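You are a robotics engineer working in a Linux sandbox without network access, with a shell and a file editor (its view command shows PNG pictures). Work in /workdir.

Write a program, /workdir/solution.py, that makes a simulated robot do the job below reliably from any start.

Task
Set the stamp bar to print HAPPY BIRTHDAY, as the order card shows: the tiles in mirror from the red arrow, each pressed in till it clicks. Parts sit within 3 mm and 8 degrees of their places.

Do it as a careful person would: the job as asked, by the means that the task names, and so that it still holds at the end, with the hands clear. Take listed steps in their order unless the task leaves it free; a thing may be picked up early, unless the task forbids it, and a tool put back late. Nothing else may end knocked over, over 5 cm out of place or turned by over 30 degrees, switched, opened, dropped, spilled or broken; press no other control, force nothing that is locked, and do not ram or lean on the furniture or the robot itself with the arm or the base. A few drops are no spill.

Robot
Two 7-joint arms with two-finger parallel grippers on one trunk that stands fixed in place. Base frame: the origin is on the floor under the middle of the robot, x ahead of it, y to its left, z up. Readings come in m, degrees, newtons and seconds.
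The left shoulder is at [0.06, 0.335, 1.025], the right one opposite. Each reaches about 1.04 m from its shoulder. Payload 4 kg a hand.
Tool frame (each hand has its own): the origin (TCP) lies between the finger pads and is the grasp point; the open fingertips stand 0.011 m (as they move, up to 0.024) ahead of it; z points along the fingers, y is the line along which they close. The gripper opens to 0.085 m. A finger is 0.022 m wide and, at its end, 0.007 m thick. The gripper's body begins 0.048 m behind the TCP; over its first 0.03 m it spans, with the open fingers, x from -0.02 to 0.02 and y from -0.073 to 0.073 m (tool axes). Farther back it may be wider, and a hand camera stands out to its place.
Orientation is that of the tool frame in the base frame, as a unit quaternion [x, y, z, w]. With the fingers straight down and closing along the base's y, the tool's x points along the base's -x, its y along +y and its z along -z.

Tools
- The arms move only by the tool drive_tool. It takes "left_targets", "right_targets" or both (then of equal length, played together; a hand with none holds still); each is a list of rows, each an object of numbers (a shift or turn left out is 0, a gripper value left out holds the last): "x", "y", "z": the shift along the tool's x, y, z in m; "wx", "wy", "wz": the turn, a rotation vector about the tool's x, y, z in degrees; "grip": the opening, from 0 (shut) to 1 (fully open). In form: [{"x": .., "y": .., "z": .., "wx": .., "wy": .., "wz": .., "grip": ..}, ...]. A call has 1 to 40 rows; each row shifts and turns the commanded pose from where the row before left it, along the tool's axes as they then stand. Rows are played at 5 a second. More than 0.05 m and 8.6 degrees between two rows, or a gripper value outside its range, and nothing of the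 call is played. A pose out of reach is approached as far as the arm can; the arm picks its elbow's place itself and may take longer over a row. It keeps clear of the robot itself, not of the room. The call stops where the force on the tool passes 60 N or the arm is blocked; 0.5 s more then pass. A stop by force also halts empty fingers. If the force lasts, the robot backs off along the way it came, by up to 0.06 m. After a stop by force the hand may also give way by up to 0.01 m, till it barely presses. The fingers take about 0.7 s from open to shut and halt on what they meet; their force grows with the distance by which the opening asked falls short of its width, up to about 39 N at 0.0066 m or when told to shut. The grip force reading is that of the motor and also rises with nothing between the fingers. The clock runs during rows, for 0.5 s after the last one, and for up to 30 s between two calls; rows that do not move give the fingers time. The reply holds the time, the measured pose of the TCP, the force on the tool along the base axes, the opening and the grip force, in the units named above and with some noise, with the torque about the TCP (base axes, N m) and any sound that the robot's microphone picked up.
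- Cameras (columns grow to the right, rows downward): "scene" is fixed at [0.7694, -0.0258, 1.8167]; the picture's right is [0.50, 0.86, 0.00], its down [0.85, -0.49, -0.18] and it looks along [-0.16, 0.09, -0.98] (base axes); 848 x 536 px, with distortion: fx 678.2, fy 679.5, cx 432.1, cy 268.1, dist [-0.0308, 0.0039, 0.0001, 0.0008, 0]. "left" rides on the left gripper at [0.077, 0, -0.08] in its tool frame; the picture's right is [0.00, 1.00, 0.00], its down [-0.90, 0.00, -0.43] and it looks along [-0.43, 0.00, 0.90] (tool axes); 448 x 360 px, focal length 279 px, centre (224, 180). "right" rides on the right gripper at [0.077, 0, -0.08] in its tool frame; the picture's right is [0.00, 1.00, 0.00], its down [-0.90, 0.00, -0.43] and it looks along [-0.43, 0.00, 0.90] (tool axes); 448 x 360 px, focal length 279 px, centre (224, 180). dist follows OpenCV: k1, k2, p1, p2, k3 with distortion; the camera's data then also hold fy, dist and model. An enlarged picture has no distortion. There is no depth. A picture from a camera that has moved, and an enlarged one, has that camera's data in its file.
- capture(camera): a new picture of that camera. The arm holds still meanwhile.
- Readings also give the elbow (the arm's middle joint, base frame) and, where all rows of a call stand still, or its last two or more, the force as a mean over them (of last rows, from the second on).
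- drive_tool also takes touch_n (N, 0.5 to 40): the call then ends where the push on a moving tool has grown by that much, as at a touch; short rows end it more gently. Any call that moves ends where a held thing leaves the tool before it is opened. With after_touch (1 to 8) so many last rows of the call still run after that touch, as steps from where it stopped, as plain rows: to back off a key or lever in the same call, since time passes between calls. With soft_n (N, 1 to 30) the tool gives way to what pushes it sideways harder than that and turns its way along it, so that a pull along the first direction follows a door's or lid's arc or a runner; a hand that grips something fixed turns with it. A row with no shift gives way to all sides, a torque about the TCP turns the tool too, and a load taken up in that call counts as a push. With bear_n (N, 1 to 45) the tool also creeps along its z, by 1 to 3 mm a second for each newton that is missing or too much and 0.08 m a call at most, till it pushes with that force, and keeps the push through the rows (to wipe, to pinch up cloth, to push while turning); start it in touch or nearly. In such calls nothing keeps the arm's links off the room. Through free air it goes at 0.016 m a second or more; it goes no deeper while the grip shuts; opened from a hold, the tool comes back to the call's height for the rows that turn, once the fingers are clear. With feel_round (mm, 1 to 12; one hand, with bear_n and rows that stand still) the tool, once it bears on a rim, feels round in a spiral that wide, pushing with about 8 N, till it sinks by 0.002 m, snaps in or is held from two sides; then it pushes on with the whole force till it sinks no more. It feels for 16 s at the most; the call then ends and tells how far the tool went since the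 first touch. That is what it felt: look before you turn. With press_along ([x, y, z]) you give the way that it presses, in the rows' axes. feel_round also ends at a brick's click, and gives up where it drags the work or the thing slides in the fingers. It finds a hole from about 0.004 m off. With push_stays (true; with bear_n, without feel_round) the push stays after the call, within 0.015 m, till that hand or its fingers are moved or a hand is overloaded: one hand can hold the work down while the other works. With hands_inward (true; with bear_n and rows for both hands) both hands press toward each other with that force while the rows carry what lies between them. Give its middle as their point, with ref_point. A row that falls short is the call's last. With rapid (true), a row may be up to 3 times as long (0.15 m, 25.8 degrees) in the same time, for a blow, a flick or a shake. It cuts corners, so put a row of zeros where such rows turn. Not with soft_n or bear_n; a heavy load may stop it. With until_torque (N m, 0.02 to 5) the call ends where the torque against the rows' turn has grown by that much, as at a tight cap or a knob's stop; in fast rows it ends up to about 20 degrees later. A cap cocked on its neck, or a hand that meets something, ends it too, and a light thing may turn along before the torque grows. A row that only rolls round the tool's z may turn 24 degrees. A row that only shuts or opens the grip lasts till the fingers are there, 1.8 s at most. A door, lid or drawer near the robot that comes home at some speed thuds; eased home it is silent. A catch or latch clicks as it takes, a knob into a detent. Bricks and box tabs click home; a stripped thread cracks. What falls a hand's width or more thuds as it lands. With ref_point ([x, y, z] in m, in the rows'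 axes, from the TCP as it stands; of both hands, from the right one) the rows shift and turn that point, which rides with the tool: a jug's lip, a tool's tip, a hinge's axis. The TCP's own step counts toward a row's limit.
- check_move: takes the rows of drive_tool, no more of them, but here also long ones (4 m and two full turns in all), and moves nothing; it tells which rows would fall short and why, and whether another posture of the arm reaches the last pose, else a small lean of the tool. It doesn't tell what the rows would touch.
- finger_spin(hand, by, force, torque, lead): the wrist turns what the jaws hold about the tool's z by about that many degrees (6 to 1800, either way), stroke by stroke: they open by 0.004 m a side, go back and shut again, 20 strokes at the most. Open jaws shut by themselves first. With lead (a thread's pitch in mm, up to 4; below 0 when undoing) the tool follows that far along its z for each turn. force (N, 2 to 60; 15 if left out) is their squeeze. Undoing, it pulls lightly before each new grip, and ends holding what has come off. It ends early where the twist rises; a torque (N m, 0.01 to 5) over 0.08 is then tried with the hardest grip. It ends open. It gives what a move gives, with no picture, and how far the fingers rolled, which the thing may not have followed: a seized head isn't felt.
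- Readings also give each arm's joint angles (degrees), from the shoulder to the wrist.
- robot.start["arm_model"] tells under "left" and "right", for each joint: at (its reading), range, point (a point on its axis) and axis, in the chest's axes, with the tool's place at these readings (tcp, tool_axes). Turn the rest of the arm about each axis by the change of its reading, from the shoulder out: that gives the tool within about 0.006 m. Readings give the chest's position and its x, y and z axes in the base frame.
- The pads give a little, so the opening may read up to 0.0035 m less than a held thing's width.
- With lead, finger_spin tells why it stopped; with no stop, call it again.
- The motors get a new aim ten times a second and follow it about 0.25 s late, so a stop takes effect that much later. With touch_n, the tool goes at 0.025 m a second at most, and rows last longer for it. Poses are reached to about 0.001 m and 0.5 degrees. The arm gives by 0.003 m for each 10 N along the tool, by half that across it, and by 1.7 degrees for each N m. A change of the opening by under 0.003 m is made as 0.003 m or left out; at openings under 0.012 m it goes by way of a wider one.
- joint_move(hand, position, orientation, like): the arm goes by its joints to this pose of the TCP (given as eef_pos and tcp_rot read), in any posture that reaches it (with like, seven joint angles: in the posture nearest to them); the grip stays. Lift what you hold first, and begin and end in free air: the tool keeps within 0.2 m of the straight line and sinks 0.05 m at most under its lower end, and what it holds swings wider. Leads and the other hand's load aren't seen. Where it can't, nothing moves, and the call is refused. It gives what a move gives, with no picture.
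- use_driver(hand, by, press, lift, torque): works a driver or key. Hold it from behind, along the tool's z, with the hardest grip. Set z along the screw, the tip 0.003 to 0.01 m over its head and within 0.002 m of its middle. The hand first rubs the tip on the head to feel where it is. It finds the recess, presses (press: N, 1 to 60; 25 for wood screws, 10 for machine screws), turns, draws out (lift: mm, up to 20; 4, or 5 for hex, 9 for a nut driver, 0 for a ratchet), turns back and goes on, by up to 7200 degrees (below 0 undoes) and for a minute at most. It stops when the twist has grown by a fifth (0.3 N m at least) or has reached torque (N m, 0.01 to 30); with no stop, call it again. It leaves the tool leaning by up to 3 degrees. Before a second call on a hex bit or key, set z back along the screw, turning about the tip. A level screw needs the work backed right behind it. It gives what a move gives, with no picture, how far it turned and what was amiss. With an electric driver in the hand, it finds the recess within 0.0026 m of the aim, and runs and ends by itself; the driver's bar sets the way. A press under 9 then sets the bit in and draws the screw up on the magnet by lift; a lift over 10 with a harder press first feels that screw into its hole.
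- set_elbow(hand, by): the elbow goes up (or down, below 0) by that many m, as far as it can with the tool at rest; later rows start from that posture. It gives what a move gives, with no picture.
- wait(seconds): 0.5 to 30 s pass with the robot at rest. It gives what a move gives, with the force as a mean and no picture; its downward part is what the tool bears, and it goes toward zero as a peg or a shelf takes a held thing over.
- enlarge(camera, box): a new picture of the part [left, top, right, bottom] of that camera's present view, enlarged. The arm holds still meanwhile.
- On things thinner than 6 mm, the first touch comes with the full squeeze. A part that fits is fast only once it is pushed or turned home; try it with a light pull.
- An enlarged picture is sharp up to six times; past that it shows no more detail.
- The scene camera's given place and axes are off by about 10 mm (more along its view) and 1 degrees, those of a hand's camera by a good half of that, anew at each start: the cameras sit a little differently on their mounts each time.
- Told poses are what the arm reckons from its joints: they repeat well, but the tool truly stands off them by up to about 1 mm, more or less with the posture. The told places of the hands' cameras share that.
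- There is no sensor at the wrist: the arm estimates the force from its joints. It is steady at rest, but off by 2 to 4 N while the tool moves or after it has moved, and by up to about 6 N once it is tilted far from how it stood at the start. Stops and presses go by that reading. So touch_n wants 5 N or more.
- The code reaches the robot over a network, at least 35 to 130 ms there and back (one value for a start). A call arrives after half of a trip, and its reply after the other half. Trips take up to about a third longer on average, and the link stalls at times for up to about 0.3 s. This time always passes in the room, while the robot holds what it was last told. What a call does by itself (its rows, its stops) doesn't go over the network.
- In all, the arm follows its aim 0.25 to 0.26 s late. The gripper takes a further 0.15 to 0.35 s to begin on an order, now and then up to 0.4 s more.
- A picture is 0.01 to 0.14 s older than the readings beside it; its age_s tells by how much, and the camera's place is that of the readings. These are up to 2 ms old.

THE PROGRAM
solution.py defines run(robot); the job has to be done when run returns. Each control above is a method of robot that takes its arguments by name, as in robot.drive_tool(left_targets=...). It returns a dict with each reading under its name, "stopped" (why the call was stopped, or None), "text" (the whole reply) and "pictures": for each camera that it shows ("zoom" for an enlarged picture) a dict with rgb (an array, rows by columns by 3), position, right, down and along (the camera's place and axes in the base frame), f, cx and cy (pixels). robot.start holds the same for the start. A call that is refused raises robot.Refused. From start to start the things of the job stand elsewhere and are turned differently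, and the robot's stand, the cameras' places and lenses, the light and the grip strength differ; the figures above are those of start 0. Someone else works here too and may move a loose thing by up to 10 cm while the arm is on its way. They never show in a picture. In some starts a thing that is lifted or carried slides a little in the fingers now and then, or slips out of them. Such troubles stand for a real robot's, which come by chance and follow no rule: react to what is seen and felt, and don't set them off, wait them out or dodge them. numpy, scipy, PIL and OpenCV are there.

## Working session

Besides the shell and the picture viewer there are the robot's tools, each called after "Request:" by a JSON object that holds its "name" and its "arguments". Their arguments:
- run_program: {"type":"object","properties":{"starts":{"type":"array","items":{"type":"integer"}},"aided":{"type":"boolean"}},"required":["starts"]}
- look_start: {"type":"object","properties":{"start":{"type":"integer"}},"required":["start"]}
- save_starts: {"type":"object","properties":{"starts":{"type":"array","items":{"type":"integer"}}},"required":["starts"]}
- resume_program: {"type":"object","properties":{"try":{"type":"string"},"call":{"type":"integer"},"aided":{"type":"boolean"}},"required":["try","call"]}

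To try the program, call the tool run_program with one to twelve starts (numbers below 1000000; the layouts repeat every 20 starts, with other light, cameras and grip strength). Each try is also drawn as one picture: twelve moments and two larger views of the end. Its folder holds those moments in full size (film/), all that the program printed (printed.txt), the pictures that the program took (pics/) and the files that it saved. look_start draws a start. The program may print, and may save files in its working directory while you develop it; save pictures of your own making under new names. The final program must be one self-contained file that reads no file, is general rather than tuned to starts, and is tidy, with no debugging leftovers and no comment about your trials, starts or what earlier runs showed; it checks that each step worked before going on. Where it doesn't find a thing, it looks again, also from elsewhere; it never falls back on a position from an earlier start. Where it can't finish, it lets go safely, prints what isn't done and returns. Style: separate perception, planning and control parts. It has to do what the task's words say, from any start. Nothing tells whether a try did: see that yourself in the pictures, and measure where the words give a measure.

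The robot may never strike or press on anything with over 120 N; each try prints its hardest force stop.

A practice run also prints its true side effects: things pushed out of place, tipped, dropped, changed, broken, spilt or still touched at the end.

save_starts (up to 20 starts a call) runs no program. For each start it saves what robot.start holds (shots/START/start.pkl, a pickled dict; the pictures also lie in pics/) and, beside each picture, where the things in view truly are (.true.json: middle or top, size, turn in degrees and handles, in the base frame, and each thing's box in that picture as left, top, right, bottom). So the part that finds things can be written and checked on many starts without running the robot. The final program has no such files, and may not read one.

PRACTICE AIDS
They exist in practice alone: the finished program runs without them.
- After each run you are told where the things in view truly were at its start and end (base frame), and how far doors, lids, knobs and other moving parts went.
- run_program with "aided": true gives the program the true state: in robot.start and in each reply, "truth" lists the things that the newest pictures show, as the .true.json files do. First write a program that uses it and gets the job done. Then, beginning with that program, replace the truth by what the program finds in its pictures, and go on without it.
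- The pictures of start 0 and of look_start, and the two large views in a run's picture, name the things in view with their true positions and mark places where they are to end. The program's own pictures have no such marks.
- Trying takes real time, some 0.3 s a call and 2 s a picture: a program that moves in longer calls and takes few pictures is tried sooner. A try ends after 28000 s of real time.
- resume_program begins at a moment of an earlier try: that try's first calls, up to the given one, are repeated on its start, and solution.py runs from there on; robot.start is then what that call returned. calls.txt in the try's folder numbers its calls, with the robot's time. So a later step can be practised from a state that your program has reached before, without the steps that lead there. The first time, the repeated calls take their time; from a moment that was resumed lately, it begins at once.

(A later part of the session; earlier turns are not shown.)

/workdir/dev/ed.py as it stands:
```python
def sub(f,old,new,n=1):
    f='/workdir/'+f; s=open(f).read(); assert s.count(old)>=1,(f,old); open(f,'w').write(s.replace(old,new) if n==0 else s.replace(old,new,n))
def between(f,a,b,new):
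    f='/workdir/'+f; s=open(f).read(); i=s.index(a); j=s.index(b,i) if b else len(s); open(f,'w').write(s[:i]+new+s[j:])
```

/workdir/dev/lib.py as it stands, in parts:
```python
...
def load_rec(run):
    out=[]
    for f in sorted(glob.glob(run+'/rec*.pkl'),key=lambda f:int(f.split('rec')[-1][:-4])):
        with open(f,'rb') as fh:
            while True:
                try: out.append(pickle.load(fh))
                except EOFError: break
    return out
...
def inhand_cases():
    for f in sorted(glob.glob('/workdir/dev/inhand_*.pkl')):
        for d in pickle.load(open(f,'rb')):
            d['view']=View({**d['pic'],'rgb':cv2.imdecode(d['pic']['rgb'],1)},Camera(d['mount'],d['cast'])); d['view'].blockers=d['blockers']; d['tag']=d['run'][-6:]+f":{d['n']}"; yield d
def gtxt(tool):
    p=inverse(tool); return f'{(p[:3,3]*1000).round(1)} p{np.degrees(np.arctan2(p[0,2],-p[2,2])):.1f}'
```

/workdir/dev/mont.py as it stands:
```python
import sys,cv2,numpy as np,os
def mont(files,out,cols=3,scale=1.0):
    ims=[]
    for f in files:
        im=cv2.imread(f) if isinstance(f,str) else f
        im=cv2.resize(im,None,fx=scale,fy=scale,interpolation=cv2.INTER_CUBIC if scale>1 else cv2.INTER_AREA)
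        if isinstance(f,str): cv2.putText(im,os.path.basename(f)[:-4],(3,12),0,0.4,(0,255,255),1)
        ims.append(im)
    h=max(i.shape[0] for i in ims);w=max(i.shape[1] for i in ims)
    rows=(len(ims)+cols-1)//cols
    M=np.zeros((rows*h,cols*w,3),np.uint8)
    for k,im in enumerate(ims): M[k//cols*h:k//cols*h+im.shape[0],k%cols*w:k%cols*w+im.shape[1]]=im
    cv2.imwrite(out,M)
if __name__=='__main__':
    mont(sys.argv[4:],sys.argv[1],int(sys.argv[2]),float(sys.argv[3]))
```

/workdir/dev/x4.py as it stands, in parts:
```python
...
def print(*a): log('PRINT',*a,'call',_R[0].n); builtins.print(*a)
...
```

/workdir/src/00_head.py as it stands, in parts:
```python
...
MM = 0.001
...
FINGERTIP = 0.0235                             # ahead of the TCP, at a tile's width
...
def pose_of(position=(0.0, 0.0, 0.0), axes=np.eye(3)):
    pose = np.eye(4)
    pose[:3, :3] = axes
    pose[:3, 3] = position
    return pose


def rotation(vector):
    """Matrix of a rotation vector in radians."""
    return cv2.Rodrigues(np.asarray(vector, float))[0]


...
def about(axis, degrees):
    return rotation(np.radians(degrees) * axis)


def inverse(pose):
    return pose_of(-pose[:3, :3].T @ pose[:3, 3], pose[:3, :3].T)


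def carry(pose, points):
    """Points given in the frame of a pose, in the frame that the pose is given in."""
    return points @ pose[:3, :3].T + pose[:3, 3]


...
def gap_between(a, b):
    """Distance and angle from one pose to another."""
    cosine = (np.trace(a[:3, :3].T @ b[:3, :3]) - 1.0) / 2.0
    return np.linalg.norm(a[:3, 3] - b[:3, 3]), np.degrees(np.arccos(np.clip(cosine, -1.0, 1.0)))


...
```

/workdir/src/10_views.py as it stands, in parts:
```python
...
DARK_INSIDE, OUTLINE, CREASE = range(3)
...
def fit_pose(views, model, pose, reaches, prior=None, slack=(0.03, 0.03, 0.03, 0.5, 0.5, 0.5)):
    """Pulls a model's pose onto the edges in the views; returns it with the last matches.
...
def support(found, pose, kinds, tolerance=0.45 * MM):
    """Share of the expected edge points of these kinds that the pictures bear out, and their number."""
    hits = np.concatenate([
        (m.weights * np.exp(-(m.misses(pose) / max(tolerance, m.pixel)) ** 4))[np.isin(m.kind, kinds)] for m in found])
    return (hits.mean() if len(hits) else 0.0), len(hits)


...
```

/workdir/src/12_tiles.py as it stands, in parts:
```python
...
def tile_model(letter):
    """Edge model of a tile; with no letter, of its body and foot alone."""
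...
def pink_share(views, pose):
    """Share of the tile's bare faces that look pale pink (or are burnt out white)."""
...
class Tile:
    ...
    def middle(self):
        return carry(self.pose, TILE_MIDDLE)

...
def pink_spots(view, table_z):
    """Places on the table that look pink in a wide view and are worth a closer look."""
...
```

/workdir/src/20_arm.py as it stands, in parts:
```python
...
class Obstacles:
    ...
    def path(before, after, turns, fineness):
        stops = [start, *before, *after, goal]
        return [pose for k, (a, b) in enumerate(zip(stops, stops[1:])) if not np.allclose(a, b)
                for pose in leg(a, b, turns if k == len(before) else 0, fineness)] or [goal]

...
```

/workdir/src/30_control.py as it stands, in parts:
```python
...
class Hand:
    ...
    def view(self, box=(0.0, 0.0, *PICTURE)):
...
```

View /workdir/dev/m.png

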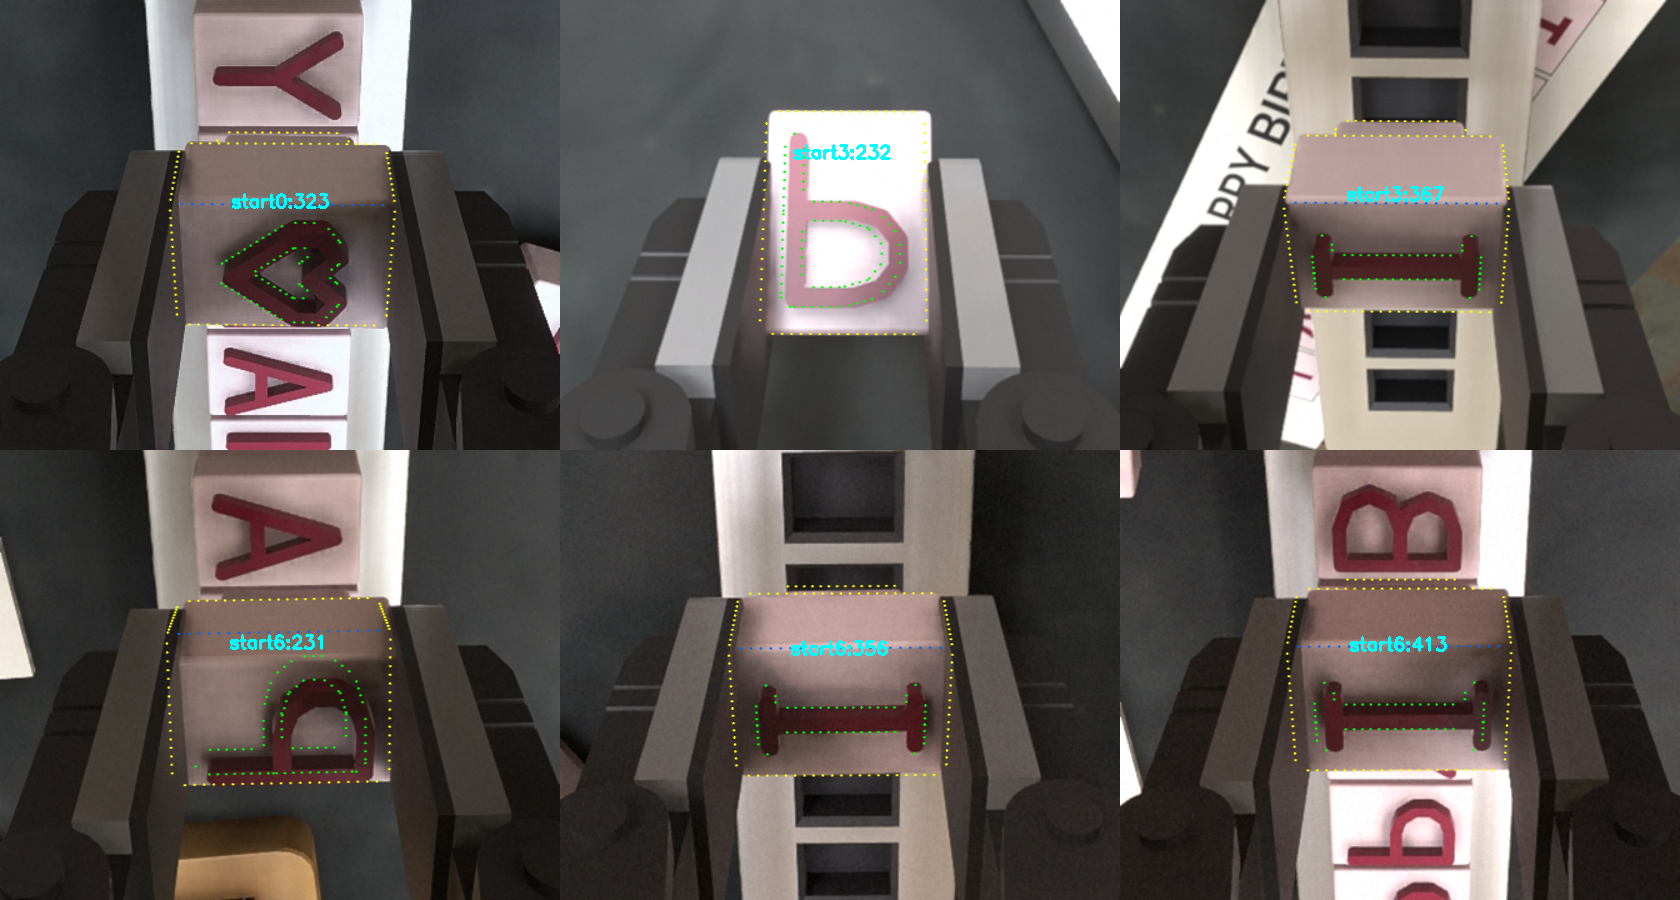

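```bash
cd /workdir; cat > dev/t.py <<'E'
from lib import *
def centred(tool):
    closing=np.round(tool[:3,1])
    return pose_of(tool[:3,3]*(1-np.abs(closing)),rotation(np.cross(tool[:3,1],closing))@tool[:3,:3])
S={}
for d in inhand_cases():
    v,tool,e,L=d['view'],d['tool'],centred(d['expected']),d['letter']
    v.blockers=[]
    slack=np.abs(e[:3,:3])@[[2*MM,0.002],[2*MM,0.03],[2*MM,0.002]]
    pose,found=fit_pose([v],tile_model(L),tool@inverse(e),(3,2.0,1.2,0.8,0.8),slack=slack.T.ravel())
    k=(d['run'][-6:],round(d['mount'][0,3]*1000,1))
    S.setdefault(k,[]).append([(inverse(tool)@pose)[1,3]*1000,support(found,pose,[0,1,2])[0],support(found,pose,[1])[0],gap_between(inverse(pose)@tool,e)[1]])
for k,r in S.items(): print(k,len(r),np.percentile(r,[0,50,100],axis=0).T.round(2).tolist())
E
cd dev; python t.py
```

```text
('start0', np.float64(2.3)) 12 [[0.18, 0.22, 0.46], [0.7, 0.78, 0.84], [0.54, 0.69, 0.74], [0.04, 0.35, 1.49]]
('start0', np.float64(-0.2)) 21 [[-0.42, -0.08, 0.28], [0.72, 0.79, 0.89], [0.55, 0.69, 0.8], [0.01, 0.4, 2.25]]
('start1', np.float64(1.6)) 8 [[-0.3, 0.04, 0.37], [0.7, 0.8, 0.86], [0.54, 0.7, 0.79], [0.11, 0.73, 2.11]]
('start1', np.float64(0.5)) 12 [[-0.25, -0.18, 0.07], [0.7, 0.78, 0.84], [0.57, 0.71, 0.78], [0.03, 0.18, 1.22]]
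('start3', np.float64(3.2)) 19 [[-0.13, 0.01, 0.22], [0.72, 0.8, 0.88], [0.59, 0.67, 0.83], [0.02, 0.27, 0.72]]
('start3', np.float64(0.8)) 8 [[-0.1, 0.03, 0.07], [0.72, 0.77, 0.81], [0.6, 0.69, 0.73], [0.01, 0.34, 1.53]]
('start6', np.float64(-0.7)) 16 [[-0.18, -0.14, -0.01], [0.57, 0.78, 0.86], [0.51, 0.7, 0.78], [0.01, 0.34, 1.67]]
('start6', np.float64(1.1)) 13 [[-0.13, -0.05, 0.12], [0.38, 0.75, 0.77], [0.4, 0.66, 0.71], [0.24, 0.78, 2.35]]
```

```bash
cd /workdir; cat > dev/t.py <<'E'
from lib import *
def centred(tool):
    closing=np.round(tool[:3,1])
    return pose_of(tool[:3,3]*(1-np.abs(closing)),rotation(np.cross(tool[:3,1],closing))@tool[:3,:3])
rows=[]
for d in inhand_cases():
    v,tool,e,L=d['view'],d['tool'],centred(d['expected']),d['letter']
    v.blockers=[]
    slack=np.abs(e[:3,:3])@[[2*MM,0.002],[0.3*MM,0.03],[2*MM,0.002]]
    res=[]
    for sx,sz,turn in [(0,0,0),(0,4,0),(0,-4,0),(4,0,0),(-4,0,0),(3,3,0),(-3,-3,0),(3,-3,0),(-3,3,0),(0,0,12),(0,0,-12),(0,0,25),(0,0,-25)]:
        pivot=pose_of(.8*FINGERTIP*Z); slide=pivot@pose_of([sx*MM,0,sz*MM],about(Y,turn))@inverse(pivot)
        pose,found=fit_pose([v],tile_model(L),tool@slide@inverse(e),(3,2.0,1.2,0.8,0.8),slack=slack.T.ravel())
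        res.append((support(found,pose,[0,1,2])[0],inverse(pose)@tool))
    b=max(res,key=lambda r:r[0])
    gaps=np.array([gap_between(inverse(r[1]),inverse(b[1])) for r in res]); ok=(gaps[:,0]<.0012)&(gaps[:,1]<4)
    wrong=max([r[0] for r,o in zip(res,ok) if not o],default=0)
    rows.append([b[0],res[0][0],wrong,b[0]-wrong,ok.mean()])
    if not ok[0] or b[0]-wrong<.06 or b[0]<.7: print(d['tag'],L,gtxt(e),'first',gtxt(res[0][1]),round(res[0][0],2),'best',gtxt(b[1]),round(b[0],2),round(wrong,2),ok.astype(int))
print(np.percentile(rows,[0,5,25,50,75,95,100],axis=0).round(2))
E
cd dev; time python t.py
```

```text
start0:154 H [ 1.1 -0.  14.3] p10.8 first [ 1.   0.2 14.5] p10.2 0.84 best [ 0.6  0.2 15. ] p10.3 0.86 0.81 [1 0 0 0 0 0 0 0 1 0 0 0 0]
start0:176 A [-2.6  0.  14.8] p0.3 first [-2.3  0.  14.4] p0.9 0.73 best [-3.6 -0.2 16. ] p0.9 0.76 0.73 [0 0 0 0 0 0 0 0 1 0 0 0 0]
start0:198 A [ 2.6 -0.  14.1] p-0.4 first [ 2.4  0.2 14.4] p-0.3 0.77 best [ 1.8  0.2 15.2] p-0.6 0.78 0.74 [1 1 0 0 0 0 0 0 1 0 0 0 0]
start0:218 P [ 2.4 -0.  14.6] p0.4 first [ 2.4  0.2 15. ] p1.6 0.78 best [ 2.4  0.2 15. ] p1.6 0.78 0.73 [1 0 0 0 0 0 0 0 1 0 0 0 0]
start0:221 P [ 2.6 -0.  14.8] p1.9 first [ 2.4  0.2 15. ] p1.9 0.77 best [ 3.2  0.2 14. ] p1.9 0.79 0.77 [0 0 1 0 0 0 0 1 0 0 0 0 0]
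start0:258 P [-2.1 -0.  14. ] p-0.4 first [-1.5  0.2 13.3] p-0.9 0.65 best [-3.4  0.4 15.8] p-1.6 0.7 0.65 [0 0 0 0 0 0 0 0 1 0 0 0 0]
start0:261 P [-2.  -0.  13.9] p-4.2 first [-2.4  0.3 14.2] p-2.7 0.78 best [-3.7  0.4 16.1] p-3.0 0.81 0.78 [0 1 0 0 1 0 0 0 1 0 0 0 0]
start0:280 Y [ 2.7  0.  13.8] p-0.1 first [ 2.5  0.1 14.1] p-0.3 0.75 best [ 1.7  0.2 15.2] p-0.5 0.78 0.75 [0 1 0 0 0 0 0 0 1 0 0 0 0]
start0:283 Y [ 2.6  0.  13.9] p-0.5 first [ 2.4  0.1 14.2] p-0.1 0.77 best [ 1.7  0.1 15.3] p-0.5 0.79 0.77 [0 1 0 0 0 0 0 0 1 0 0 0 0]
start0:304 * [ 2.9 -0.  16.1] p20.1 first [ 2.7  0.2 16. ] p19.9 0.79 best [ 2.7  0.2 16. ] p19.9 0.79 0.78 [1 0 0 0 0 0 0 0 0 0 0 0 0]
start0:323 * [-2.2 -0.  14.2] p-0.1 first [-1.3 -0.1 13. ] p-2.4 0.74 best [-1.3 -0.1 13. ] p-2.4 0.74 0.72 [1 0 0 0 0 0 0 0 0 0 0 0 0]
start0:326 * [-2.2 -0.  14.2] p-3.8 first [-1.8 -0.1 13.6] p-3.4 0.75 best [-1.8 -0.1 13.6] p-3.4 0.75 0.74 [1 0 0 0 0 0 0 0 0 0 0 0 0]
start0:386 I [-8.4 -0.  20.8] p-30.1 first [-9.  -0.1 22. ] p-29.1 0.8 best [-10.   -0.   23.8] p-31.3 0.86 0.8 [0 1 0 0 0 0 0 0 1 0 0 0 0]
start0:389 I [-8.2 -0.  20.8] p-28.7 first [-8.2 -0.1 20.9] p-29.2 0.71 best [-9.7 -0.  23.3] p-30.4 0.85 0.78 [0 1 0 0 0 0 0 0 1 0 0 0 0]
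start0:409 R [-2.3 -0.  14.6] p0.2 first [-2.9  0.  15.1] p-0.0 0.77 best [-2.9  0.  15.1] p-0.0 0.77 0.76 [1 0 0 0 0 0 0 0 0 0 0 0 0]
start0:412 R [-2.5 -0.  14.6] p-0.0 first [-2.4 -0.  14.6] p-0.1 0.78 best [-2.4 -0.  14.6] p-0.1 0.78 0.78 [1 0 0 0 0 0 0 0 0 0 0 0 0]
start0:432 T [-1.4 -0.  14. ] p10.4 first [-1.1 -0.  13.6] p9.6 0.78 best [-2.4  0.2 15.3] p9.4 0.83 0.78 [0 0 0 0 0 0 0 0 1 0 0 0 0]
start0:435 T [-1.3 -0.  13.8] p9.2 first [-1.1 -0.  13.6] p9.3 0.79 best [-2.4  0.2 15.4] p8.8 0.82 0.79 [0 1 0 0 0 0 0 0 1 0 0 0 0]
start0:455 H [ 4.9 -0.  16. ] p-0.0 first [ 4.5 -0.1 16.6] p-0.3 0.78 best [ 4.5 -0.1 16.6] p-0.3 0.78 0.77 [1 0 0 0 0 0 0 0 0 0 0 0 0]
start0:458 H [ 4.8 -0.  16.2] p-0.7 first [ 4.6 -0.1 16.3] p-0.1 0.82 best [ 4.6 -0.1 16.3] p-0.1 0.82 0.8 [1 0 1 0 0 0 0 0 1 0 0 0 0]
start0:494 D [-2.5  0.  15.1] p0.2 first [-2.1 -0.2 14.4] p-0.9 0.76 best [-2.7 -0.1 16.1] p-8.9 0.76 0.76 [0 0 0 0 0 0 0 0 0 1 0 0 0]
start0:497 D [-2.5  0.  14.9] p-1.3 first [-2.5 -0.2 14.9] p-0.7 0.78 best [-3.5 -0.2 16.1] p-0.8 0.78 0.78 [0 1 0 0 1 0 0 0 1 0 0 0 0]
start0:520 A [-3.   0.  13.6] p-1.1 first [-2.6  0.1 13. ] p-1.3 0.81 best [-3.4  0.2 14. ] p-1.7 0.81 0.81 [0 0 0 0 0 0 0 0 1 0 0 0 0]
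start0:562 Y [-3.2  0.  15.1] p-10.2 first [-3.  -0.  14.6] p-10.4 0.79 best [-3.  -0.  14.6] p-10.4 0.79 0.79 [1 0 1 0 0 0 0 1 0 0 0 0 0]
start0:565 Y [-3.2  0.  14.8] p-10.4 first [-2.7 -0.  14.2] p-11.1 0.79 best [-4.2  0.2 16.2] p-10.2 0.81 0.81 [0 0 0 0 0 0 0 0 1 0 0 0 0]
start1:155 H [ 0.2  0.  14.5] p-0.2 first [-0.2 -0.  14.6] p-0.6 0.86 best [-0.2 -0.  14.6] p-0.6 0.86 0.85 [1 0 1 0 0 0 0 0 0 0 0 0 0]
start1:158 H [ 0.1  0.  14.2] p-0.7 first [-0.3 -0.1 14.7] p-0.6 0.85 best [-0.3 -0.1 14.7] p-0.6 0.85 0.83 [1 0 0 0 0 0 0 0 0 0 0 0 0]
start1:178 A [-3.   0.  14.9] p0.0 first [-3.9  0.1 16. ] p-0.6 0.79 best [-5.   0.1 17.5] p-0.9 0.8 0.79 [0 0 0 0 0 0 0 0 1 0 0 0 0]
start1:181 A [-2.9  0.  14.9] p-0.2 first [-2.9 -0.2 14.8] p-0.1 0.84 best [-2.9 -0.2 14.8] p-0.1 0.84 0.79 [1 0 0 0 0 0 0 1 0 0 0 0 0]
start1:202 P [-3.3  0.  14.8] p-0.0 first [-3.4 -0.  14.8] p-0.6 0.78 best [-4.7  0.1 16.6] p-0.9 0.78 0.78 [0 0 0 0 0 0 0 0 1 0 0 0 0]
start1:205 P [-3.2  0.  14.6] p-0.7 first [-3.7  0.1 15.2] p-0.9 0.78 best [-3.7  0.1 15.2] p-0.9 0.78 0.73 [1 0 0 0 0 0 0 0 0 0 0 0 0]
start1:226 P [ 3.1  0.  14.6] p0.1 first [ 2.9 -0.2 14.5] p0.4 0.78 best [ 2.4 -0.2 15.3] p0.3 0.78 0.76 [1 0 0 0 0 0 0 0 1 0 0 0 0]
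start1:229 P [ 2.9  0.  14.5] p0.5 first [ 3.  -0.2 14.4] p0.5 0.8 best [ 3.  -0.2 14.4] p0.5 0.8 0.79 [1 0 0 0 0 0 0 0 1 0 0 0 0]
start1:252 Y [ 2.3  0.  14.8] p-0.4 first [ 2.3 -0.1 15. ] p-0.3 0.8 best [ 1.5 -0.1 16. ] p-0.7 0.8 0.8 [0 0 0 0 0 0 0 0 1 0 0 0 0]
start1:272 * [-2.6 -0.  15.1] p0.2 first [-2.2 -0.1 15.1] p-0.4 0.79 best [-3.6  0.  17. ] p-0.7 0.8 0.79 [0 0 0 0 0 0 0 0 1 0 0 0 0]
start1:275 * [-2.4 -0.  15.2] p-0.4 first [-2.3 -0.  15.2] p-0.3 0.79 best [-2.3 -0.  15.2] p-0.3 0.79 0.78 [1 0 0 0 0 0 0 0 0 0 0 0 0]
start1:297 B [-2.9 -0.  14.3] p0.2 first [-3.3 -0.  15. ] p-0.4 0.71 best [-5.2  0.1 17.4] p-0.8 0.74 0.71 [0 0 0 0 0 0 0 0 1 0 0 0 0]
start1:300 B [-2.4 -0.  14.3] p-3.9 first [-3.3  0.3 15. ] p-1.8 0.74 best [-5.5  0.1 17.9] p-2.0 0.79 0.74 [0 0 0 0 0 0 0 0 1 0 0 0 0]
start1:320 I [-2.6  0.  15.1] p-0.1 first [-2.  -0.  14.5] p-1.3 0.77 best [-2.  -0.  14.5] p-1.3 0.77 0.76 [1 0 0 0 0 0 0 1 0 0 0 0 0]
start1:323 I [-2.2  0.  14.8] p-1.7 first [-2.6  0.1 15.2] p-1.0 0.78 best [-2.6  0.1 15.2] p-1.0 0.78 0.78 [1 0 0 0 0 0 0 0 0 0 0 0 0]
start1:345 R [ 1.5 -0.  14.2] p-9.9 first [ 1.3 -0.1 14.5] p-10.1 0.84 best [ 0.9 -0.2 15.2] p-10.1 0.84 0.82 [1 0 0 0 0 0 0 0 1 0 0 0 0]
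start1:348 R [ 1.5 -0.  14.4] p-10.2 first [ 1.4 -0.1 14.4] p-10.1 0.84 best [ 0.7 -0.2 15.4] p-10.5 0.85 0.84 [0 0 0 0 0 0 0 0 1 0 0 0 0]
start1:367 T [ 2.2  0.  14.4] p0.1 first [ 2.1 -0.2 14.5] p1.3 0.7 best [ 1.4 -0.2 15.2] p0.3 0.74 0.72 [1 0 0 0 0 0 0 0 1 0 0 0 0]
start1:370 T [ 2.5  0.  14.2] p2.2 first [ 2.4 -0.2 14.3] p2.2 0.73 best [ 1.6 -0.2 15. ] p0.7 0.77 0.72 [1 0 0 0 0 0 0 0 1 0 0 0 0]
start3:181 A [ 2.9 -0.  14.3] p-0.1 first [ 2.5  0.  14.9] p0.2 0.79 best [ 2.  -0.1 15.6] p-0.0 0.8 0.76 [1 1 0 0 0 0 0 0 1 0 0 0 0]
start3:184 A [ 2.8 -0.  14.6] p0.2 first [ 2.6 -0.  14.9] p0.2 0.78 best [ 2.1 -0.  15.5] p-0.0 0.8 0.77 [1 1 0 0 0 0 0 0 1 0 0 0 0]
start3:207 P [-1.6  0.  16.1] p9.7 first [-0.9  0.1 15.5] p9.5 0.76 best [-0.5  0.  14.9] p9.5 0.78 0.77 [1 0 0 0 0 0 0 1 0 0 0 0 0]
start3:210 P [-1.2  0.  15.9] p9.3 first [-0.8  0.  15.3] p9.3 0.79 best [-0.2 -0.  14.5] p9.3 0.82 0.76 [1 0 0 0 0 0 0 1 0 0 0 0 0]
start3:249 P [ 2.2 -0.  16.5] p0.3 first [ 2.1  0.  16.8] p1.0 0.75 best [ 1.6 -0.1 17.6] p0.9 0.76 0.74 [1 1 0 0 0 0 0 0 1 0 0 0 0]
start3:252 P [ 2.4 -0.  16.4] p1.0 first [ 2.1  0.  16.8] p1.1 0.75 best [ 1.7 -0.  17.4] p1.0 0.75 0.74 [1 1 0 0 0 0 0 0 1 0 0 0 0]
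start3:272 Y [ 0.1 -0.  17. ] p0.2 first [ 0.1  0.1 17. ] p-0.2 0.84 best [-0.8  0.1 18. ] p-0.6 0.88 0.85 [0 1 0 0 0 0 0 0 1 0 0 0 0]
start3:289 Y [ 1.8 -0.  15.9] p0.2 first [ 1.8  0.  15.6] p0.2 0.8 best [ 1.2  0.  16.4] p0.1 0.81 0.78 [1 1 0 0 0 0 0 0 1 0 0 0 0]
start3:292 Y [ 1.7 -0.  15.7] p0.1 first [ 1.7  0.1 15.7] p0.2 0.78 best [ 1.3  0.1 16.2] p0.0 0.8 0.76 [1 1 0 0 0 0 0 0 1 0 0 0 0]
start3:315 * [ 3.9 -0.  16.7] p10.2 first [ 4.1 -0.1 16.7] p10.2 0.79 best [ 3.2 -0.1 17.8] p9.8 0.83 0.79 [0 1 0 0 0 0 0 0 1 0 0 0 0]
start3:318 * [ 4.  -0.  16.7] p10.1 first [ 4.5 -0.  16.1] p10.1 0.81 best [ 3.6 -0.1 17.4] p9.3 0.84 0.81 [0 1 0 0 0 0 0 0 1 0 0 0 0]
start3:392 R [-2.2 -0.  14.4] p0.3 first [-1.7  0.  13.9] p-0.7 0.75 best [-4.   0.1 16.7] p-1.6 0.75 0.75 [0 0 0 0 0 0 0 0 1 0 0 0 0]
start3:395 R [-2.  -0.  14.3] p-3.5 first [-2.   0.  14.1] p-2.0 0.77 best [-3.6 -0.  16.1] p-2.1 0.81 0.77 [0 0 0 0 0 0 0 0 1 0 0 0 0]
start3:415 T [-2.2 -0.  14.8] p-0.0 first [-1.8  0.  14.2] p-0.5 0.73 best [-3.4  0.3 16.2] p-0.8 0.77 0.73 [0 0 0 0 0 0 0 0 1 0 0 0 0]
start3:418 T [-2.1 -0.  14.5] p-1.2 first [-1.8  0.  14. ] p-0.2 0.73 best [-1.2  0.  13.3] p-0.0 0.74 0.72 [1 0 1 0 0 0 0 1 0 0 0 0 0]
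start3:539 H [ 3.3  0.  14. ] p-0.2 first [ 3.1  0.  14. ] p0.3 0.79 best [ 2.4 -0.  15. ] p-0.0 0.82 0.79 [0 1 0 0 0 0 0 0 1 0 0 0 0]
start3:560 A [-4.  -0.  17.3] p-20.2 first [-5.  -0.  18.4] p-19.9 0.77 best [-5.8 -0.1 19.6] p-20.2 0.79 0.77 [0 0 0 0 0 0 0 0 1 0 0 0 0]
start3:563 A [-4.  -0.  17.1] p-19.9 first [-5.1 -0.  18.4] p-19.9 0.72 best [-6.1 -0.1 19.8] p-20.2 0.72 0.72 [0 0 0 0 0 0 0 0 1 0 0 0 0]
start6:185 H [ 0.5  0.  14.9] p0.2 first [ 0.5 -0.1 14.7] p-0.7 0.85 best [-0.1 -0.1 15.5] p-0.8 0.87 0.82 [1 0 0 0 0 0 0 0 1 0 0 0 0]
start6:188 H [ 0.5  0.  14.7] p-0.9 first [ 0.5 -0.1 14.6] p-0.9 0.84 best [-0.1 -0.1 15.5] p-1.1 0.87 0.82 [1 0 0 0 0 0 0 0 1 0 0 0 0]
start6:231 P [-1.5 -0.  14.5] p0.2 first [-1.6 -0.  13.6] p-1.4 0.73 best [-3.1  0.2 15.7] p-1.8 0.75 0.74 [0 0 0 0 1 0 0 0 1 0 0 0 0]
start6:234 P [ 0.4 -0.  14.1] p14.8 first [-0.3 -0.  15. ] p14.7 0.57 best [-1.2 -0.  13.3] p0.7 0.71 0.69 [0 0 0 0 0 0 0 0 0 1 0 0 0]
start6:237 P [-0.8 -0.  13.1] p1.3 first [-1.1 -0.  13.2] p0.4 0.68 best [-3.9  0.  15.9] p1.1 0.71 0.71 [0 0 0 0 1 0 0 0 0 0 0 0 0]
start6:240 P [-1.1 -0.  12.8] p-3.0 first [-1.8 -0.  13.8] p-2.1 0.77 best [-3.   0.2 15.3] p-2.4 0.81 0.77 [0 1 0 0 0 0 0 0 1 0 0 0 0]
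start6:260 P [ 2.8 -0.  16.6] p-0.2 first [ 2.8 -0.1 16.9] p-0.1 0.83 best [ 2.8 -0.1 16.9] p-0.1 0.83 0.78 [1 1 0 0 0 0 0 0 1 0 0 0 0]
start6:263 P [ 2.9 -0.  16.7] p0.0 first [ 2.9 -0.1 16.8] p-0.0 0.79 best [ 2.9 -0.1 16.8] p-0.0 0.79 0.76 [1 0 0 0 0 0 0 0 1 0 0 0 0]
start6:283 Y [-2.2  0.  13.9] p-0.1 first [-1.5 -0.1 12.9] p-0.6 0.72 best [-3.1 -0.3 15.1] p-1.6 0.74 0.72 [0 0 0 0 0 0 0 0 1 0 0 0 0]
start6:286 Y [-2.1  0.  13.8] p-2.4 first [-1.9 -0.1 13.5] p-1.7 0.75 best [-3.4 -0.2 15.3] p-1.7 0.77 0.75 [0 0 0 0 0 0 0 0 1 0 0 0 0]
start6:306 * [ 2.5  0.  14. ] p0.4 first [ 2.6 -0.1 13.9] p0.9 0.78 best [ 1.8 -0.1 15. ] p0.6 0.79 0.78 [0 0 0 0 0 0 0 0 1 0 0 0 0]
start6:328 B [-2.1  0.  19. ] p-0.1 first [-2.6 -0.1 19.2] p0.0 0.74 best [-2.6 -0.1 19.2] p0.0 0.74 0.74 [1 0 0 0 0 0 0 0 0 0 0 0 0]
start6:331 B [-2.2  0.  18.8] p0.8 first [-2.3 -0.1 19. ] p0.2 0.76 best [-3.3 -0.1 20.2] p-0.3 0.76 0.76 [0 0 0 0 0 0 0 0 1 0 0 0 0]
start6:353 I [-2.4 -0.  14.8] p0.1 first [-1.7 -0.1 13.5] p1.4 0.69 best [-0.6 -0.1 12. ] p2.1 0.75 0.71 [0 0 1 0 0 0 0 0 0 0 0 0 0]
start6:356 I [-0.6 -0.  12. ] p2.6 first [-1.4 -0.1 13.1] p1.5 0.75 best [-2.7  0.1 14.8] p0.9 0.75 0.75 [0 1 0 0 0 0 0 0 1 0 0 0 0]
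start6:359 I [-0.8 -0.  12.2] p-0.3 first [-1.7 -0.1 13.5] p0.4 0.77 best [-3.   0.1 15. ] p0.0 0.77 0.77 [0 0 0 0 0 0 0 0 1 0 0 0 0]
start6:364 I [-0.9 -0.  12.4] p-0.2 first [-2.  -0.  13.8] p0.3 0.75 best [-2.9  0.1 15.1] p0.1 0.76 0.75 [0 0 0 0 0 0 0 0 1 0 0 0 0]
start6:369 I [-1.  -0.  12.6] p-0.4 first [-2.   0.  13.8] p0.2 0.73 best [-3.2  0.1 15.4] p-0.1 0.76 0.73 [0 0 0 0 0 0 0 0 1 0 0 0 0]
start6:374 I [-1.1 -0.  12.7] p-0.5 first [-2.2  0.1 14. ] p0.2 0.74 best [-3.2  0.1 15.4] p-0.1 0.75 0.74 [0 0 0 0 0 0 0 0 1 0 0 0 0]
start6:379 I [-1.3 -0.  12.9] p-0.1 first [-1.9 -0.1 13.7] p0.4 0.78 best [-3.2  0.1 15.4] p0.0 0.78 0.78 [0 0 0 0 0 0 0 0 1 0 0 0 0]
start6:384 I [-1.5 -0.  13.2] p0.2 first [-2.1 -0.  13.9] p0.4 0.75 best [-3.2  0.1 15.4] p0.1 0.78 0.77 [0 0 0 0 0 0 0 0 1 0 0 0 0]
start6:390 I [-1.6 -0.  13.3] p0.2 first [-1.5 -0.1 13.5] p1.6 0.71 best [-3.5  0.2 15.8] p0.1 0.73 0.71 [0 0 0 0 0 0 0 0 1 0 0 0 0]
start6:393 I [ 0.5 -0.  13.1] p13.2 first [-0.4 -0.1 12.6] p10.8 0.38 best [-1.6 -0.1 13.5] p1.4 0.8 0.64 [0 0 0 0 0 0 0 0 0 1 0 0 0]
start6:396 I [-1.7 -0.  13.4] p-0.6 first [-1.7 -0.1 13.6] p0.2 0.67 best [-3.5  0.2 15.8] p-0.0 0.74 0.69 [0 0 0 0 0 0 0 0 1 0 0 0 0]
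start6:413 I [-1.4 -0.  12.8] p-0.0 first [-0.7 -0.  13.2] p-1.9 0.75 best [-0.7 -0.  13.2] p-1.9 0.75 0.71 [1 0 0 0 0 0 0 0 0 0 0 0 0]
start6:416 I [-0.8 -0.  13.2] p-2.6 first [-1.2 -0.1 13.8] p-1.2 0.74 best [-2.  -0.1 14.8] p-1.7 0.78 0.74 [0 0 0 0 0 0 0 0 1 0 0 0 0]
[[0.7  0.38 0.57 0.   0.08]
 [0.74 0.7  0.63 0.   0.08]
 [0.77 0.75 0.73 0.01 0.08]
 [0.79 0.78 0.76 0.03 0.15]
 [0.82 0.8  0.78 0.05 0.15]
 [0.86 0.84 0.82 0.18 0.23]
 [0.89 0.89 0.85 0.24 0.38]]
real	0m10.592s
user	0m10.644s
sys	0m0.135s
```

```bash
cd /workdir; python - <<'E'
exec(open('/workdir/dev/ed.py').read())
between('src/12_tiles.py','def grasp_seen(','def pink_spots(','''def centred(tool):
    """A tool's pose in a tile's frame, once the shut pads have squared the tile and drawn it to their middle."""
    closing = np.round(tool[:3, 1])
    return pose_of(tool[:3, 3] * (1.0 - np.abs(closing)), rotation(np.cross(tool[:3, 1], closing)) @ tool[:3, :3])


def grasp_seen(view, tool, expected, letter):
    """The tool's pose in the frame of the tile that it holds, or None if the view shows no such tile.

    One view tells little of distance, so the tile is taken to sit as expected unless it has clearly slid.
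    """
    def fitted(shift_x, shift_z, turn, play, twist):
        pivot = pose_of(0.8 * FINGERTIP * Z)
        slide = pivot @ pose_of([shift_x * MM, 0.0, shift_z * MM], about(Y, turn)) @ inverse(pivot)
        slack = np.abs(expected[:3, :3]) @ [[play, 0.002], [0.2 * MM, twist], [play, 0.002]]
        pose, found = fit_pose([view], tile_model(letter), tool @ slide @ inverse(expected), (3.0, 2.0, 1.2, 0.8, 0.8),
                               slack=slack.T.ravel())
        share, count = support(found, pose, [OUTLINE, CREASE, DARK_INSIDE])
        return inverse(pose) @ tool, share * (count > 40 and pink_share([view], pose) > 0.7)

    view.blockers = []
    seen, share = fitted(0, 0, 0, 0.25 * MM, 0.008)
    if share < 0.68 or gap_between(inverse(seen), inverse(expected))[0] > 1.2 * MM:
        slides = [(0, 0, 0), (0, 4, 0), (0, -4, 0), (3, 2, 0), (-3, -2, 0), (0, 8, 0),
                  *itertools.product((0,), (0, 4), (12, -12, 25, -25, 40, -40))]
        other, rival = max((fitted(*slide, 1.5 * MM, 0.1) for slide in slides), key=lambda entry: entry[1])
        seen, share = (other, rival) if rival > share + 0.06 else (seen, share)
    return seen if share > 0.5 else None


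''')
E
cat > dev/t.py <<'E'
from lib import *
rng=np.random.default_rng(0); R={}; last=None
for d in inhand_cases():
    v,tool,e,L=d['view'],d['tool'],d['expected'],d['letter']
    if last is not None and np.allclose(e,last): e=keep
    else: e=centred(e)
    keep=e; last=d['result']
    r=grasp_seen(v,tool,e,L)
    def err(a,b):
        if a is None: return [9,9,9]
        m=b@inverse(a); f=np.array([0,0,-.02]); return [*np.abs(carry(m,f)-f)[[0,2]]*1000,gap_between(a,b)[1]]
    R.setdefault('none',[]).append(err(r,e))
    if max(R['none'][-1][:2])>1.2: print(d['tag'],L,gtxt(e),gtxt(r))
    for name,(sx,sz,t) in dict(z3=(0,3,0),zm3=(0,-3,0),x3=(3,0,0),xm3=(-3,0,0),t8=(0,0,8),tm8=(0,1,-8),t20=(1,2,20),z6=(0,6,-5)).items():
        pivot=pose_of(.8*FINGERTIP*Z); slide=pivot@pose_of([sx*MM,0,sz*MM],about(Y,t))@inverse(pivot)
        R.setdefault(name,[]).append(err(grasp_seen(v,tool,r@slide,L),r))
for k,r in R.items(): print(k,np.percentile(r,[50,90,100],axis=0).T.round(1).tolist())
E
cd dev; time python t.py
```

```text
start3:367 I [ 1.3  0.  15.5] p-10.0 [ 1.5  0.  18.7] p-10.4
start3:370 I [ 1.3  0.  15.5] p-10.0 [ 1.4  0.  18.7] p-11.0
start3:519 H [ 6.9 -0.  22.9] p59.9 [ 8.1  0.  23.6] p59.7
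start6:413 I [-1.4 -0.  12.8] p-0.0 [-0.8 -0.  13.3] p-2.5
none [[0.1, 0.2, 1.4], [0.1, 0.2, 3.2], [0.1, 0.2, 4.2]]
z3 [[0.4, 1.1, 2.4], [0.6, 1.5, 2.7], [0.5, 2.1, 8.4]]
zm3 [[0.5, 1.1, 3.0], [0.8, 1.6, 3.0], [0.4, 1.5, 7.5]]
x3 [[0.6, 1.5, 3.2], [1.0, 2.2, 4.8], [0.5, 2.3, 7.9]]
xm3 [[0.4, 1.2, 3.3], [0.6, 1.2, 3.2], [0.4, 1.5, 3.9]]
t8 [[0.2, 0.9, 2.8], [0.3, 1.2, 3.8], [0.5, 2.5, 8.7]]
tm8 [[0.4, 1.1, 2.3], [0.5, 1.4, 3.6], [0.5, 2.6, 8.6]]
t20 [[0.4, 0.9, 2.0], [0.6, 1.4, 4.3], [0.5, 2.0, 7.2]]
z6 [[0.5, 1.2, 2.4], [0.8, 1.9, 2.8], [0.5, 1.9, 7.8]]
real	1m54.734s
user	1m54.411s
sys	0m0.139s
```

```bash
cd /workdir; for s in 0 1 3 6; do echo == $s; awk '/wriggle/{printf "\n%s", substr($0,index($0,"wriggle")+12,18)} /40.0 \[/{printf " T"} /  press/{printf " p%s", $(NF-2)}' runs/010_start$s/log.txt | tr -s ' ' | tr '\n' '|' | cut -c1-700; echo; done; python - <<'E'
import sys; sys.path.insert(0,'/workdir/dev')
from lib import *
rec=load_rec('/workdir/runs/010_start0'); k=0
for n,(name,kw,r) in enumerate(rec):
    if kw.get('touch_n')==40 and k<7:
        h='left' if 'left_targets' in kw else 'right'; k+=1
        print(n,round(kw[h+'_targets'][0]['z'],3),round(r['t']-rec[n-1][2]['t'],1),r[h+'_wrist_force'],r['stopped'] and r['stopped'][:150],r.get('heard'))
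E
```

```text
== 0
|[-0.9 0.5 2. ] c p0.9] T p-0.5]|[0. 0.1 1.3] clic p0.8] T p-0.8]|[0.5 0.4 2. ] clic p1.3] T p0.1]|[0.1 0.4 2.2] clic T p0.4]|[0.1 0.2 2.4] clic p1.2] p1.1] T p-0.4]|[ 0.6 -0.3 1.2] c p0.2] T p-1.5]|[-0.1 0.3 3.5] c p2.1] T p-0.1]|[0.4 0.2 1.9] clic p1.4] T p-0.3]|[ 0.5 -0.1 2.6] c p0.7] T p-0.6]|[0.1 0.3 2.3] clic p1.1] T p-0.5]|[-0.1 0.5 2.6] c T p-0.1]|[0.6 0.1 2.2] clic p0.7] T p-1.2]|[ 0.3 -0. 2.2] c p0.4] p] T p-1.6]|[0.3 0.6 1.7] clic p1.4] T p]

== 1
|[-0. -0.2 2.5] c p1.4] T p-0.5]|[0.3 0.7 3.3] clic T p-0.6]|[-0. -0.6 3.2] c p1.6] p1.6] T p-1.1]|[-0.6 -0.3 2.8] c p0.7] T p-0.7]|[-0.5 -0.7 2.7] c p1.2] T p-0.4]|[ 0.2 -0.3 2. ] c p1.2] T p]|[-0.1 -0.5 2.8] c p1.2] T p-0.3]|[-0.2 -0.4 2.3] c p1.4] T p-0.3]|[-0.4 -0.5 2.6] c T p0.5]|[ 0.3 -0.5 2.5] c p1.5] T p0.2]|[-0. -0.8 2.7] c p] T p-0.8]|[ 0.3 -0.4 2.4] c p1.5] T p-0.3]|[-0.1 -0.4 2.4] c p1.2] T p-0.5]|[-0.1 0.3 2.5] c p1.7] T p]

== 3
|[ 0. -0.3 2.7] c p0.5] p-0.3] T p-2.2]|[0.2 0.5 3.1] clic p1.1] p] T p-1.9]|[0.5 0.3 1.9] clic p1.1] T p-0.1]|[-0.2 0.3 3.3] c p1.7] T p-1.1]|[-0. 0.5 2.7] c p0.6] p0.3] T p-1.8]|[ 0.3 -0.1 2.8] c p2.7] T p0.8]|[ 0.4 -0.1 2.4] c p0.8] T p-0.3]|[0.4 0. 2.8] clic p1.9] T p0.3]|[0.3 0.7 2.7] clic p2.1] T p0.8]|[ 0.4 -0.1 2.4] c p2.2] T p0.8]|[0.3 0.5 2.6] clic p1.1] T p-0.9]|[-0.4 0.1 3. ] c p1.1] T p-0.1]|[ 0.1 -0.3 1.9] c p0.9] T p-0.4]

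== 6
|[0.3 0.2 2.5] clic p] T p-0.6]|[ 0.5 -0.5 2.3] c p1.6] T p]|[-0. 0.3 2.6] c p1.8] T p0.3]|[-0.1 0.4 2.6] c p0.9] T p-0.3]|[ 0.2 -0.1 2.3] c p1.1] T p-0.5]|[-0.1 -0. 2. ] c T p-0.3]|[ 0.2 -0.1 1.9] c p1.3] T p-0.1]|[-0.1 0.8 8.8] c|[-0.6 0.4 8.4] c|[1.4 0.4 9. ] clic|[-0.3 -0. 8.4] c|[-2. 1.7 5.1] c|[ 2.8 0.6 12.4] c|[0.5 0.6 2.9] clic p0.6] T p-0.6]|[-0.1 0.5 3.5] c p3.5] T p2.1]|[-0.4 0.6 7.3] c|[-0.2 1. 6.6] c|[0.2 0.1 2.8] clic p2.6] T p0.9]|[ 0.5 -0.3 2.9] c p1.1] T p-0.5]|[ 0.5 -0.3 2.9] c p0.8] T p-1.1]|[-0.4 0.2 2.5] c p0.9] p0.8] T p-0.2]|[-1. 0.4 3.2] c T p1.9]

157 0.012 1.8 [0.6, -0.2, 1.0] None None
158 0.02 2.5 [1.9, 1.7, -0.4] None snap
201 0.012 1.8 [-2.4, -0.5, 2.1] None None
202 0.02 2.5 [-0.1, -0.3, 3.1] None snap
224 0.012 1.8 [0.6, 0.8, 1.6] None None
225 0.02 2.5 [-0.5, 0.5, 2.7] None snap
264 0.012 1.8 [0.2, -0.5, 0.0] None snap
```

```bash
cd /workdir; cat runs/010_start*/log.txt | grep ' 40.0 \[' | sed 's/.*40.0 //' | sort | uniq -c; cat runs/010_start*/log.txt | grep '^\[[0-9]*\]   #' | grep -v ' 40.0 \[' | sed 's/.*# [0-9]* //; s/[0-9.]\+/N/g' | cut -c1-170 | sort | uniq -c | sort -rn | head; python - <<'E'
import sys; sys.path.insert(0,'/workdir/dev')
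from lib import *
for run in ('008_start0','009_start0','007_start0'):
  try: rec=load_rec('/workdir/runs/'+run)
  except Exception as e: print(e); continue
  for n,(name,kw,r) in enumerate(rec):
    if name=='drive_tool' and max(abs(r['left_wrist_force'][2]),abs(r['right_wrist_force'][2]))>12:
        h='left' if 'left_targets' in kw else 'right'
        print(run,n,{k:v for k,v in kw.items() if 'targ' not in k},round(sum(x.get('z',0) for x in kw[h+'_targets']),4),r[h+'_wrist_force'],r[h+'_eef_pos'][2],r.get('heard'))
E
```

```text
      3 ['heard: snap', 'stopped in row 2 (left hand) touch']
      1 ['heard: snap', 'stopped in row 2 (right hand) touch']
      1 ['heard: snap', 'stopped in row 3 (right hand) touch']
     50 ['heard: snap']
      8 N ['stopped in row N (left hand) touch']
      6 N ['stopped in row N (right hand) touch']
      2 left hand would fall short: row N (row N: joint N at its end (N is at the shoulder); short by N m and N degrees; another posture of the arm reaches the last pose)
      1 left hand would fall short: row N, N, N, N (row N: joint N at its end (N is at the shoulder); short by N m and N degrees; another posture of the arm reaches the last pose
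      1 left hand would fall short: row N, N (row N: joint N at its end (N is at the shoulder); short by N m and N degrees; another posture of the arm reaches the last pose)
009_start0 60 {} 0.0015 [-5.7, -6.2, 12.8] 0.81 None
009_start0 61 {} 0.0015 [-6.1, -7.0, 14.5] 0.81 None
009_start0 62 {} 0.0015 [-7.2, -7.4, 17.3] 0.81 None
009_start0 63 {} 0.0015 [-7.8, -7.7, 18.7] 0.81 None
009_start0 64 {} 0.0015 [-8.6, -8.2, 21.4] 0.81 None
009_start0 65 {} 0.0015 [-9.5, -8.1, 22.4] 0.81 None
009_start0 66 {} 0.0015 [-10.4, -9.0, 25.3] 0.81 None
009_start0 67 {} 0.0015 [-11.3, -9.1, 27.0] 0.81 None
009_start0 68 {} 0.0015 [-12.2, -9.6, 29.5] 0.81 None
009_start0 69 {} 0.0015 [-12.6, -9.9, 30.8] 0.81 None
009_start0 70 {} 0.0015 [-13.7, -10.2, 33.7] 0.81 None
009_start0 71 {} 0.0015 [-14.2, -10.8, 35.2] 0.8099 None
009_start0 72 {} 0.0015 [-15.3, -11.1, 37.7] 0.8099 None
009_start0 73 {} 0.0015 [-15.8, -11.5, 39.2] 0.8099 None
009_start0 74 {} 0.0015 [-17.0, -11.8, 42.0] 0.8098 None
009_start0 75 {} 0.0015 [-17.6, -12.3, 43.3] 0.8097 None
007_start0 204 {} 0.001 [-4.5, -3.7, 13.1] 0.8102 None
007_start0 205 {} 0.001 [-5.0, -3.9, 14.4] 0.8102 None
007_start0 206 {} 0.001 [-5.4, -4.3, 16.0] 0.8102 None
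007_start0 207 {} 0.001 [-6.0, -4.6, 17.5] 0.8102 None
007_start0 208 {} 0.001 [-5.4, -5.2, 18.4] 0.8102 None
007_start0 209 {} 0.001 [-5.9, -5.3, 19.9] 0.8102 None
007_start0 210 {} 0.001 [-6.5, -5.8, 21.3] 0.8102 None
007_start0 211 {} 0.001 [-7.1, -5.8, 22.5] 0.8102 None
007_start0 212 {} 0.001 [-7.4, -6.3, 24.1] 0.8102 None
007_start0 213 {} 0.001 [-7.9, -6.6, 25.5] 0.8102 None
007_start0 214 {} 0.001 [-8.6, -6.8, 26.6] 0.8101 None
007_start0 215 {} 0.001 [-9.0, -6.9, 28.0] 0.8101 None
007_start0 216 {} 0.001 [-9.5, -7.2, 29.4] 0.8101 None
007_start0 217 {} -0.0087 [-5.5, -5.2, 18.5] 0.8101 None
007_start0 242 {'touch_n': 40.0} 0.0229 [-11.7, 5.9, 26.0] 0.8062 None
007_start0 243 {} 0 [-11.5, 5.8, 25.7] 0.8062 None
007_start0 244 {} -0.0077 [-7.6, 3.1, 15.2] 0.8062 None
007_start0 268 {'bear_n': 45.0} 0 [-19.1, -11.4, 43.5] 0.8115 None
007_start0 269 {} 0 [-18.9, -11.2, 42.1] 0.8108 None
```

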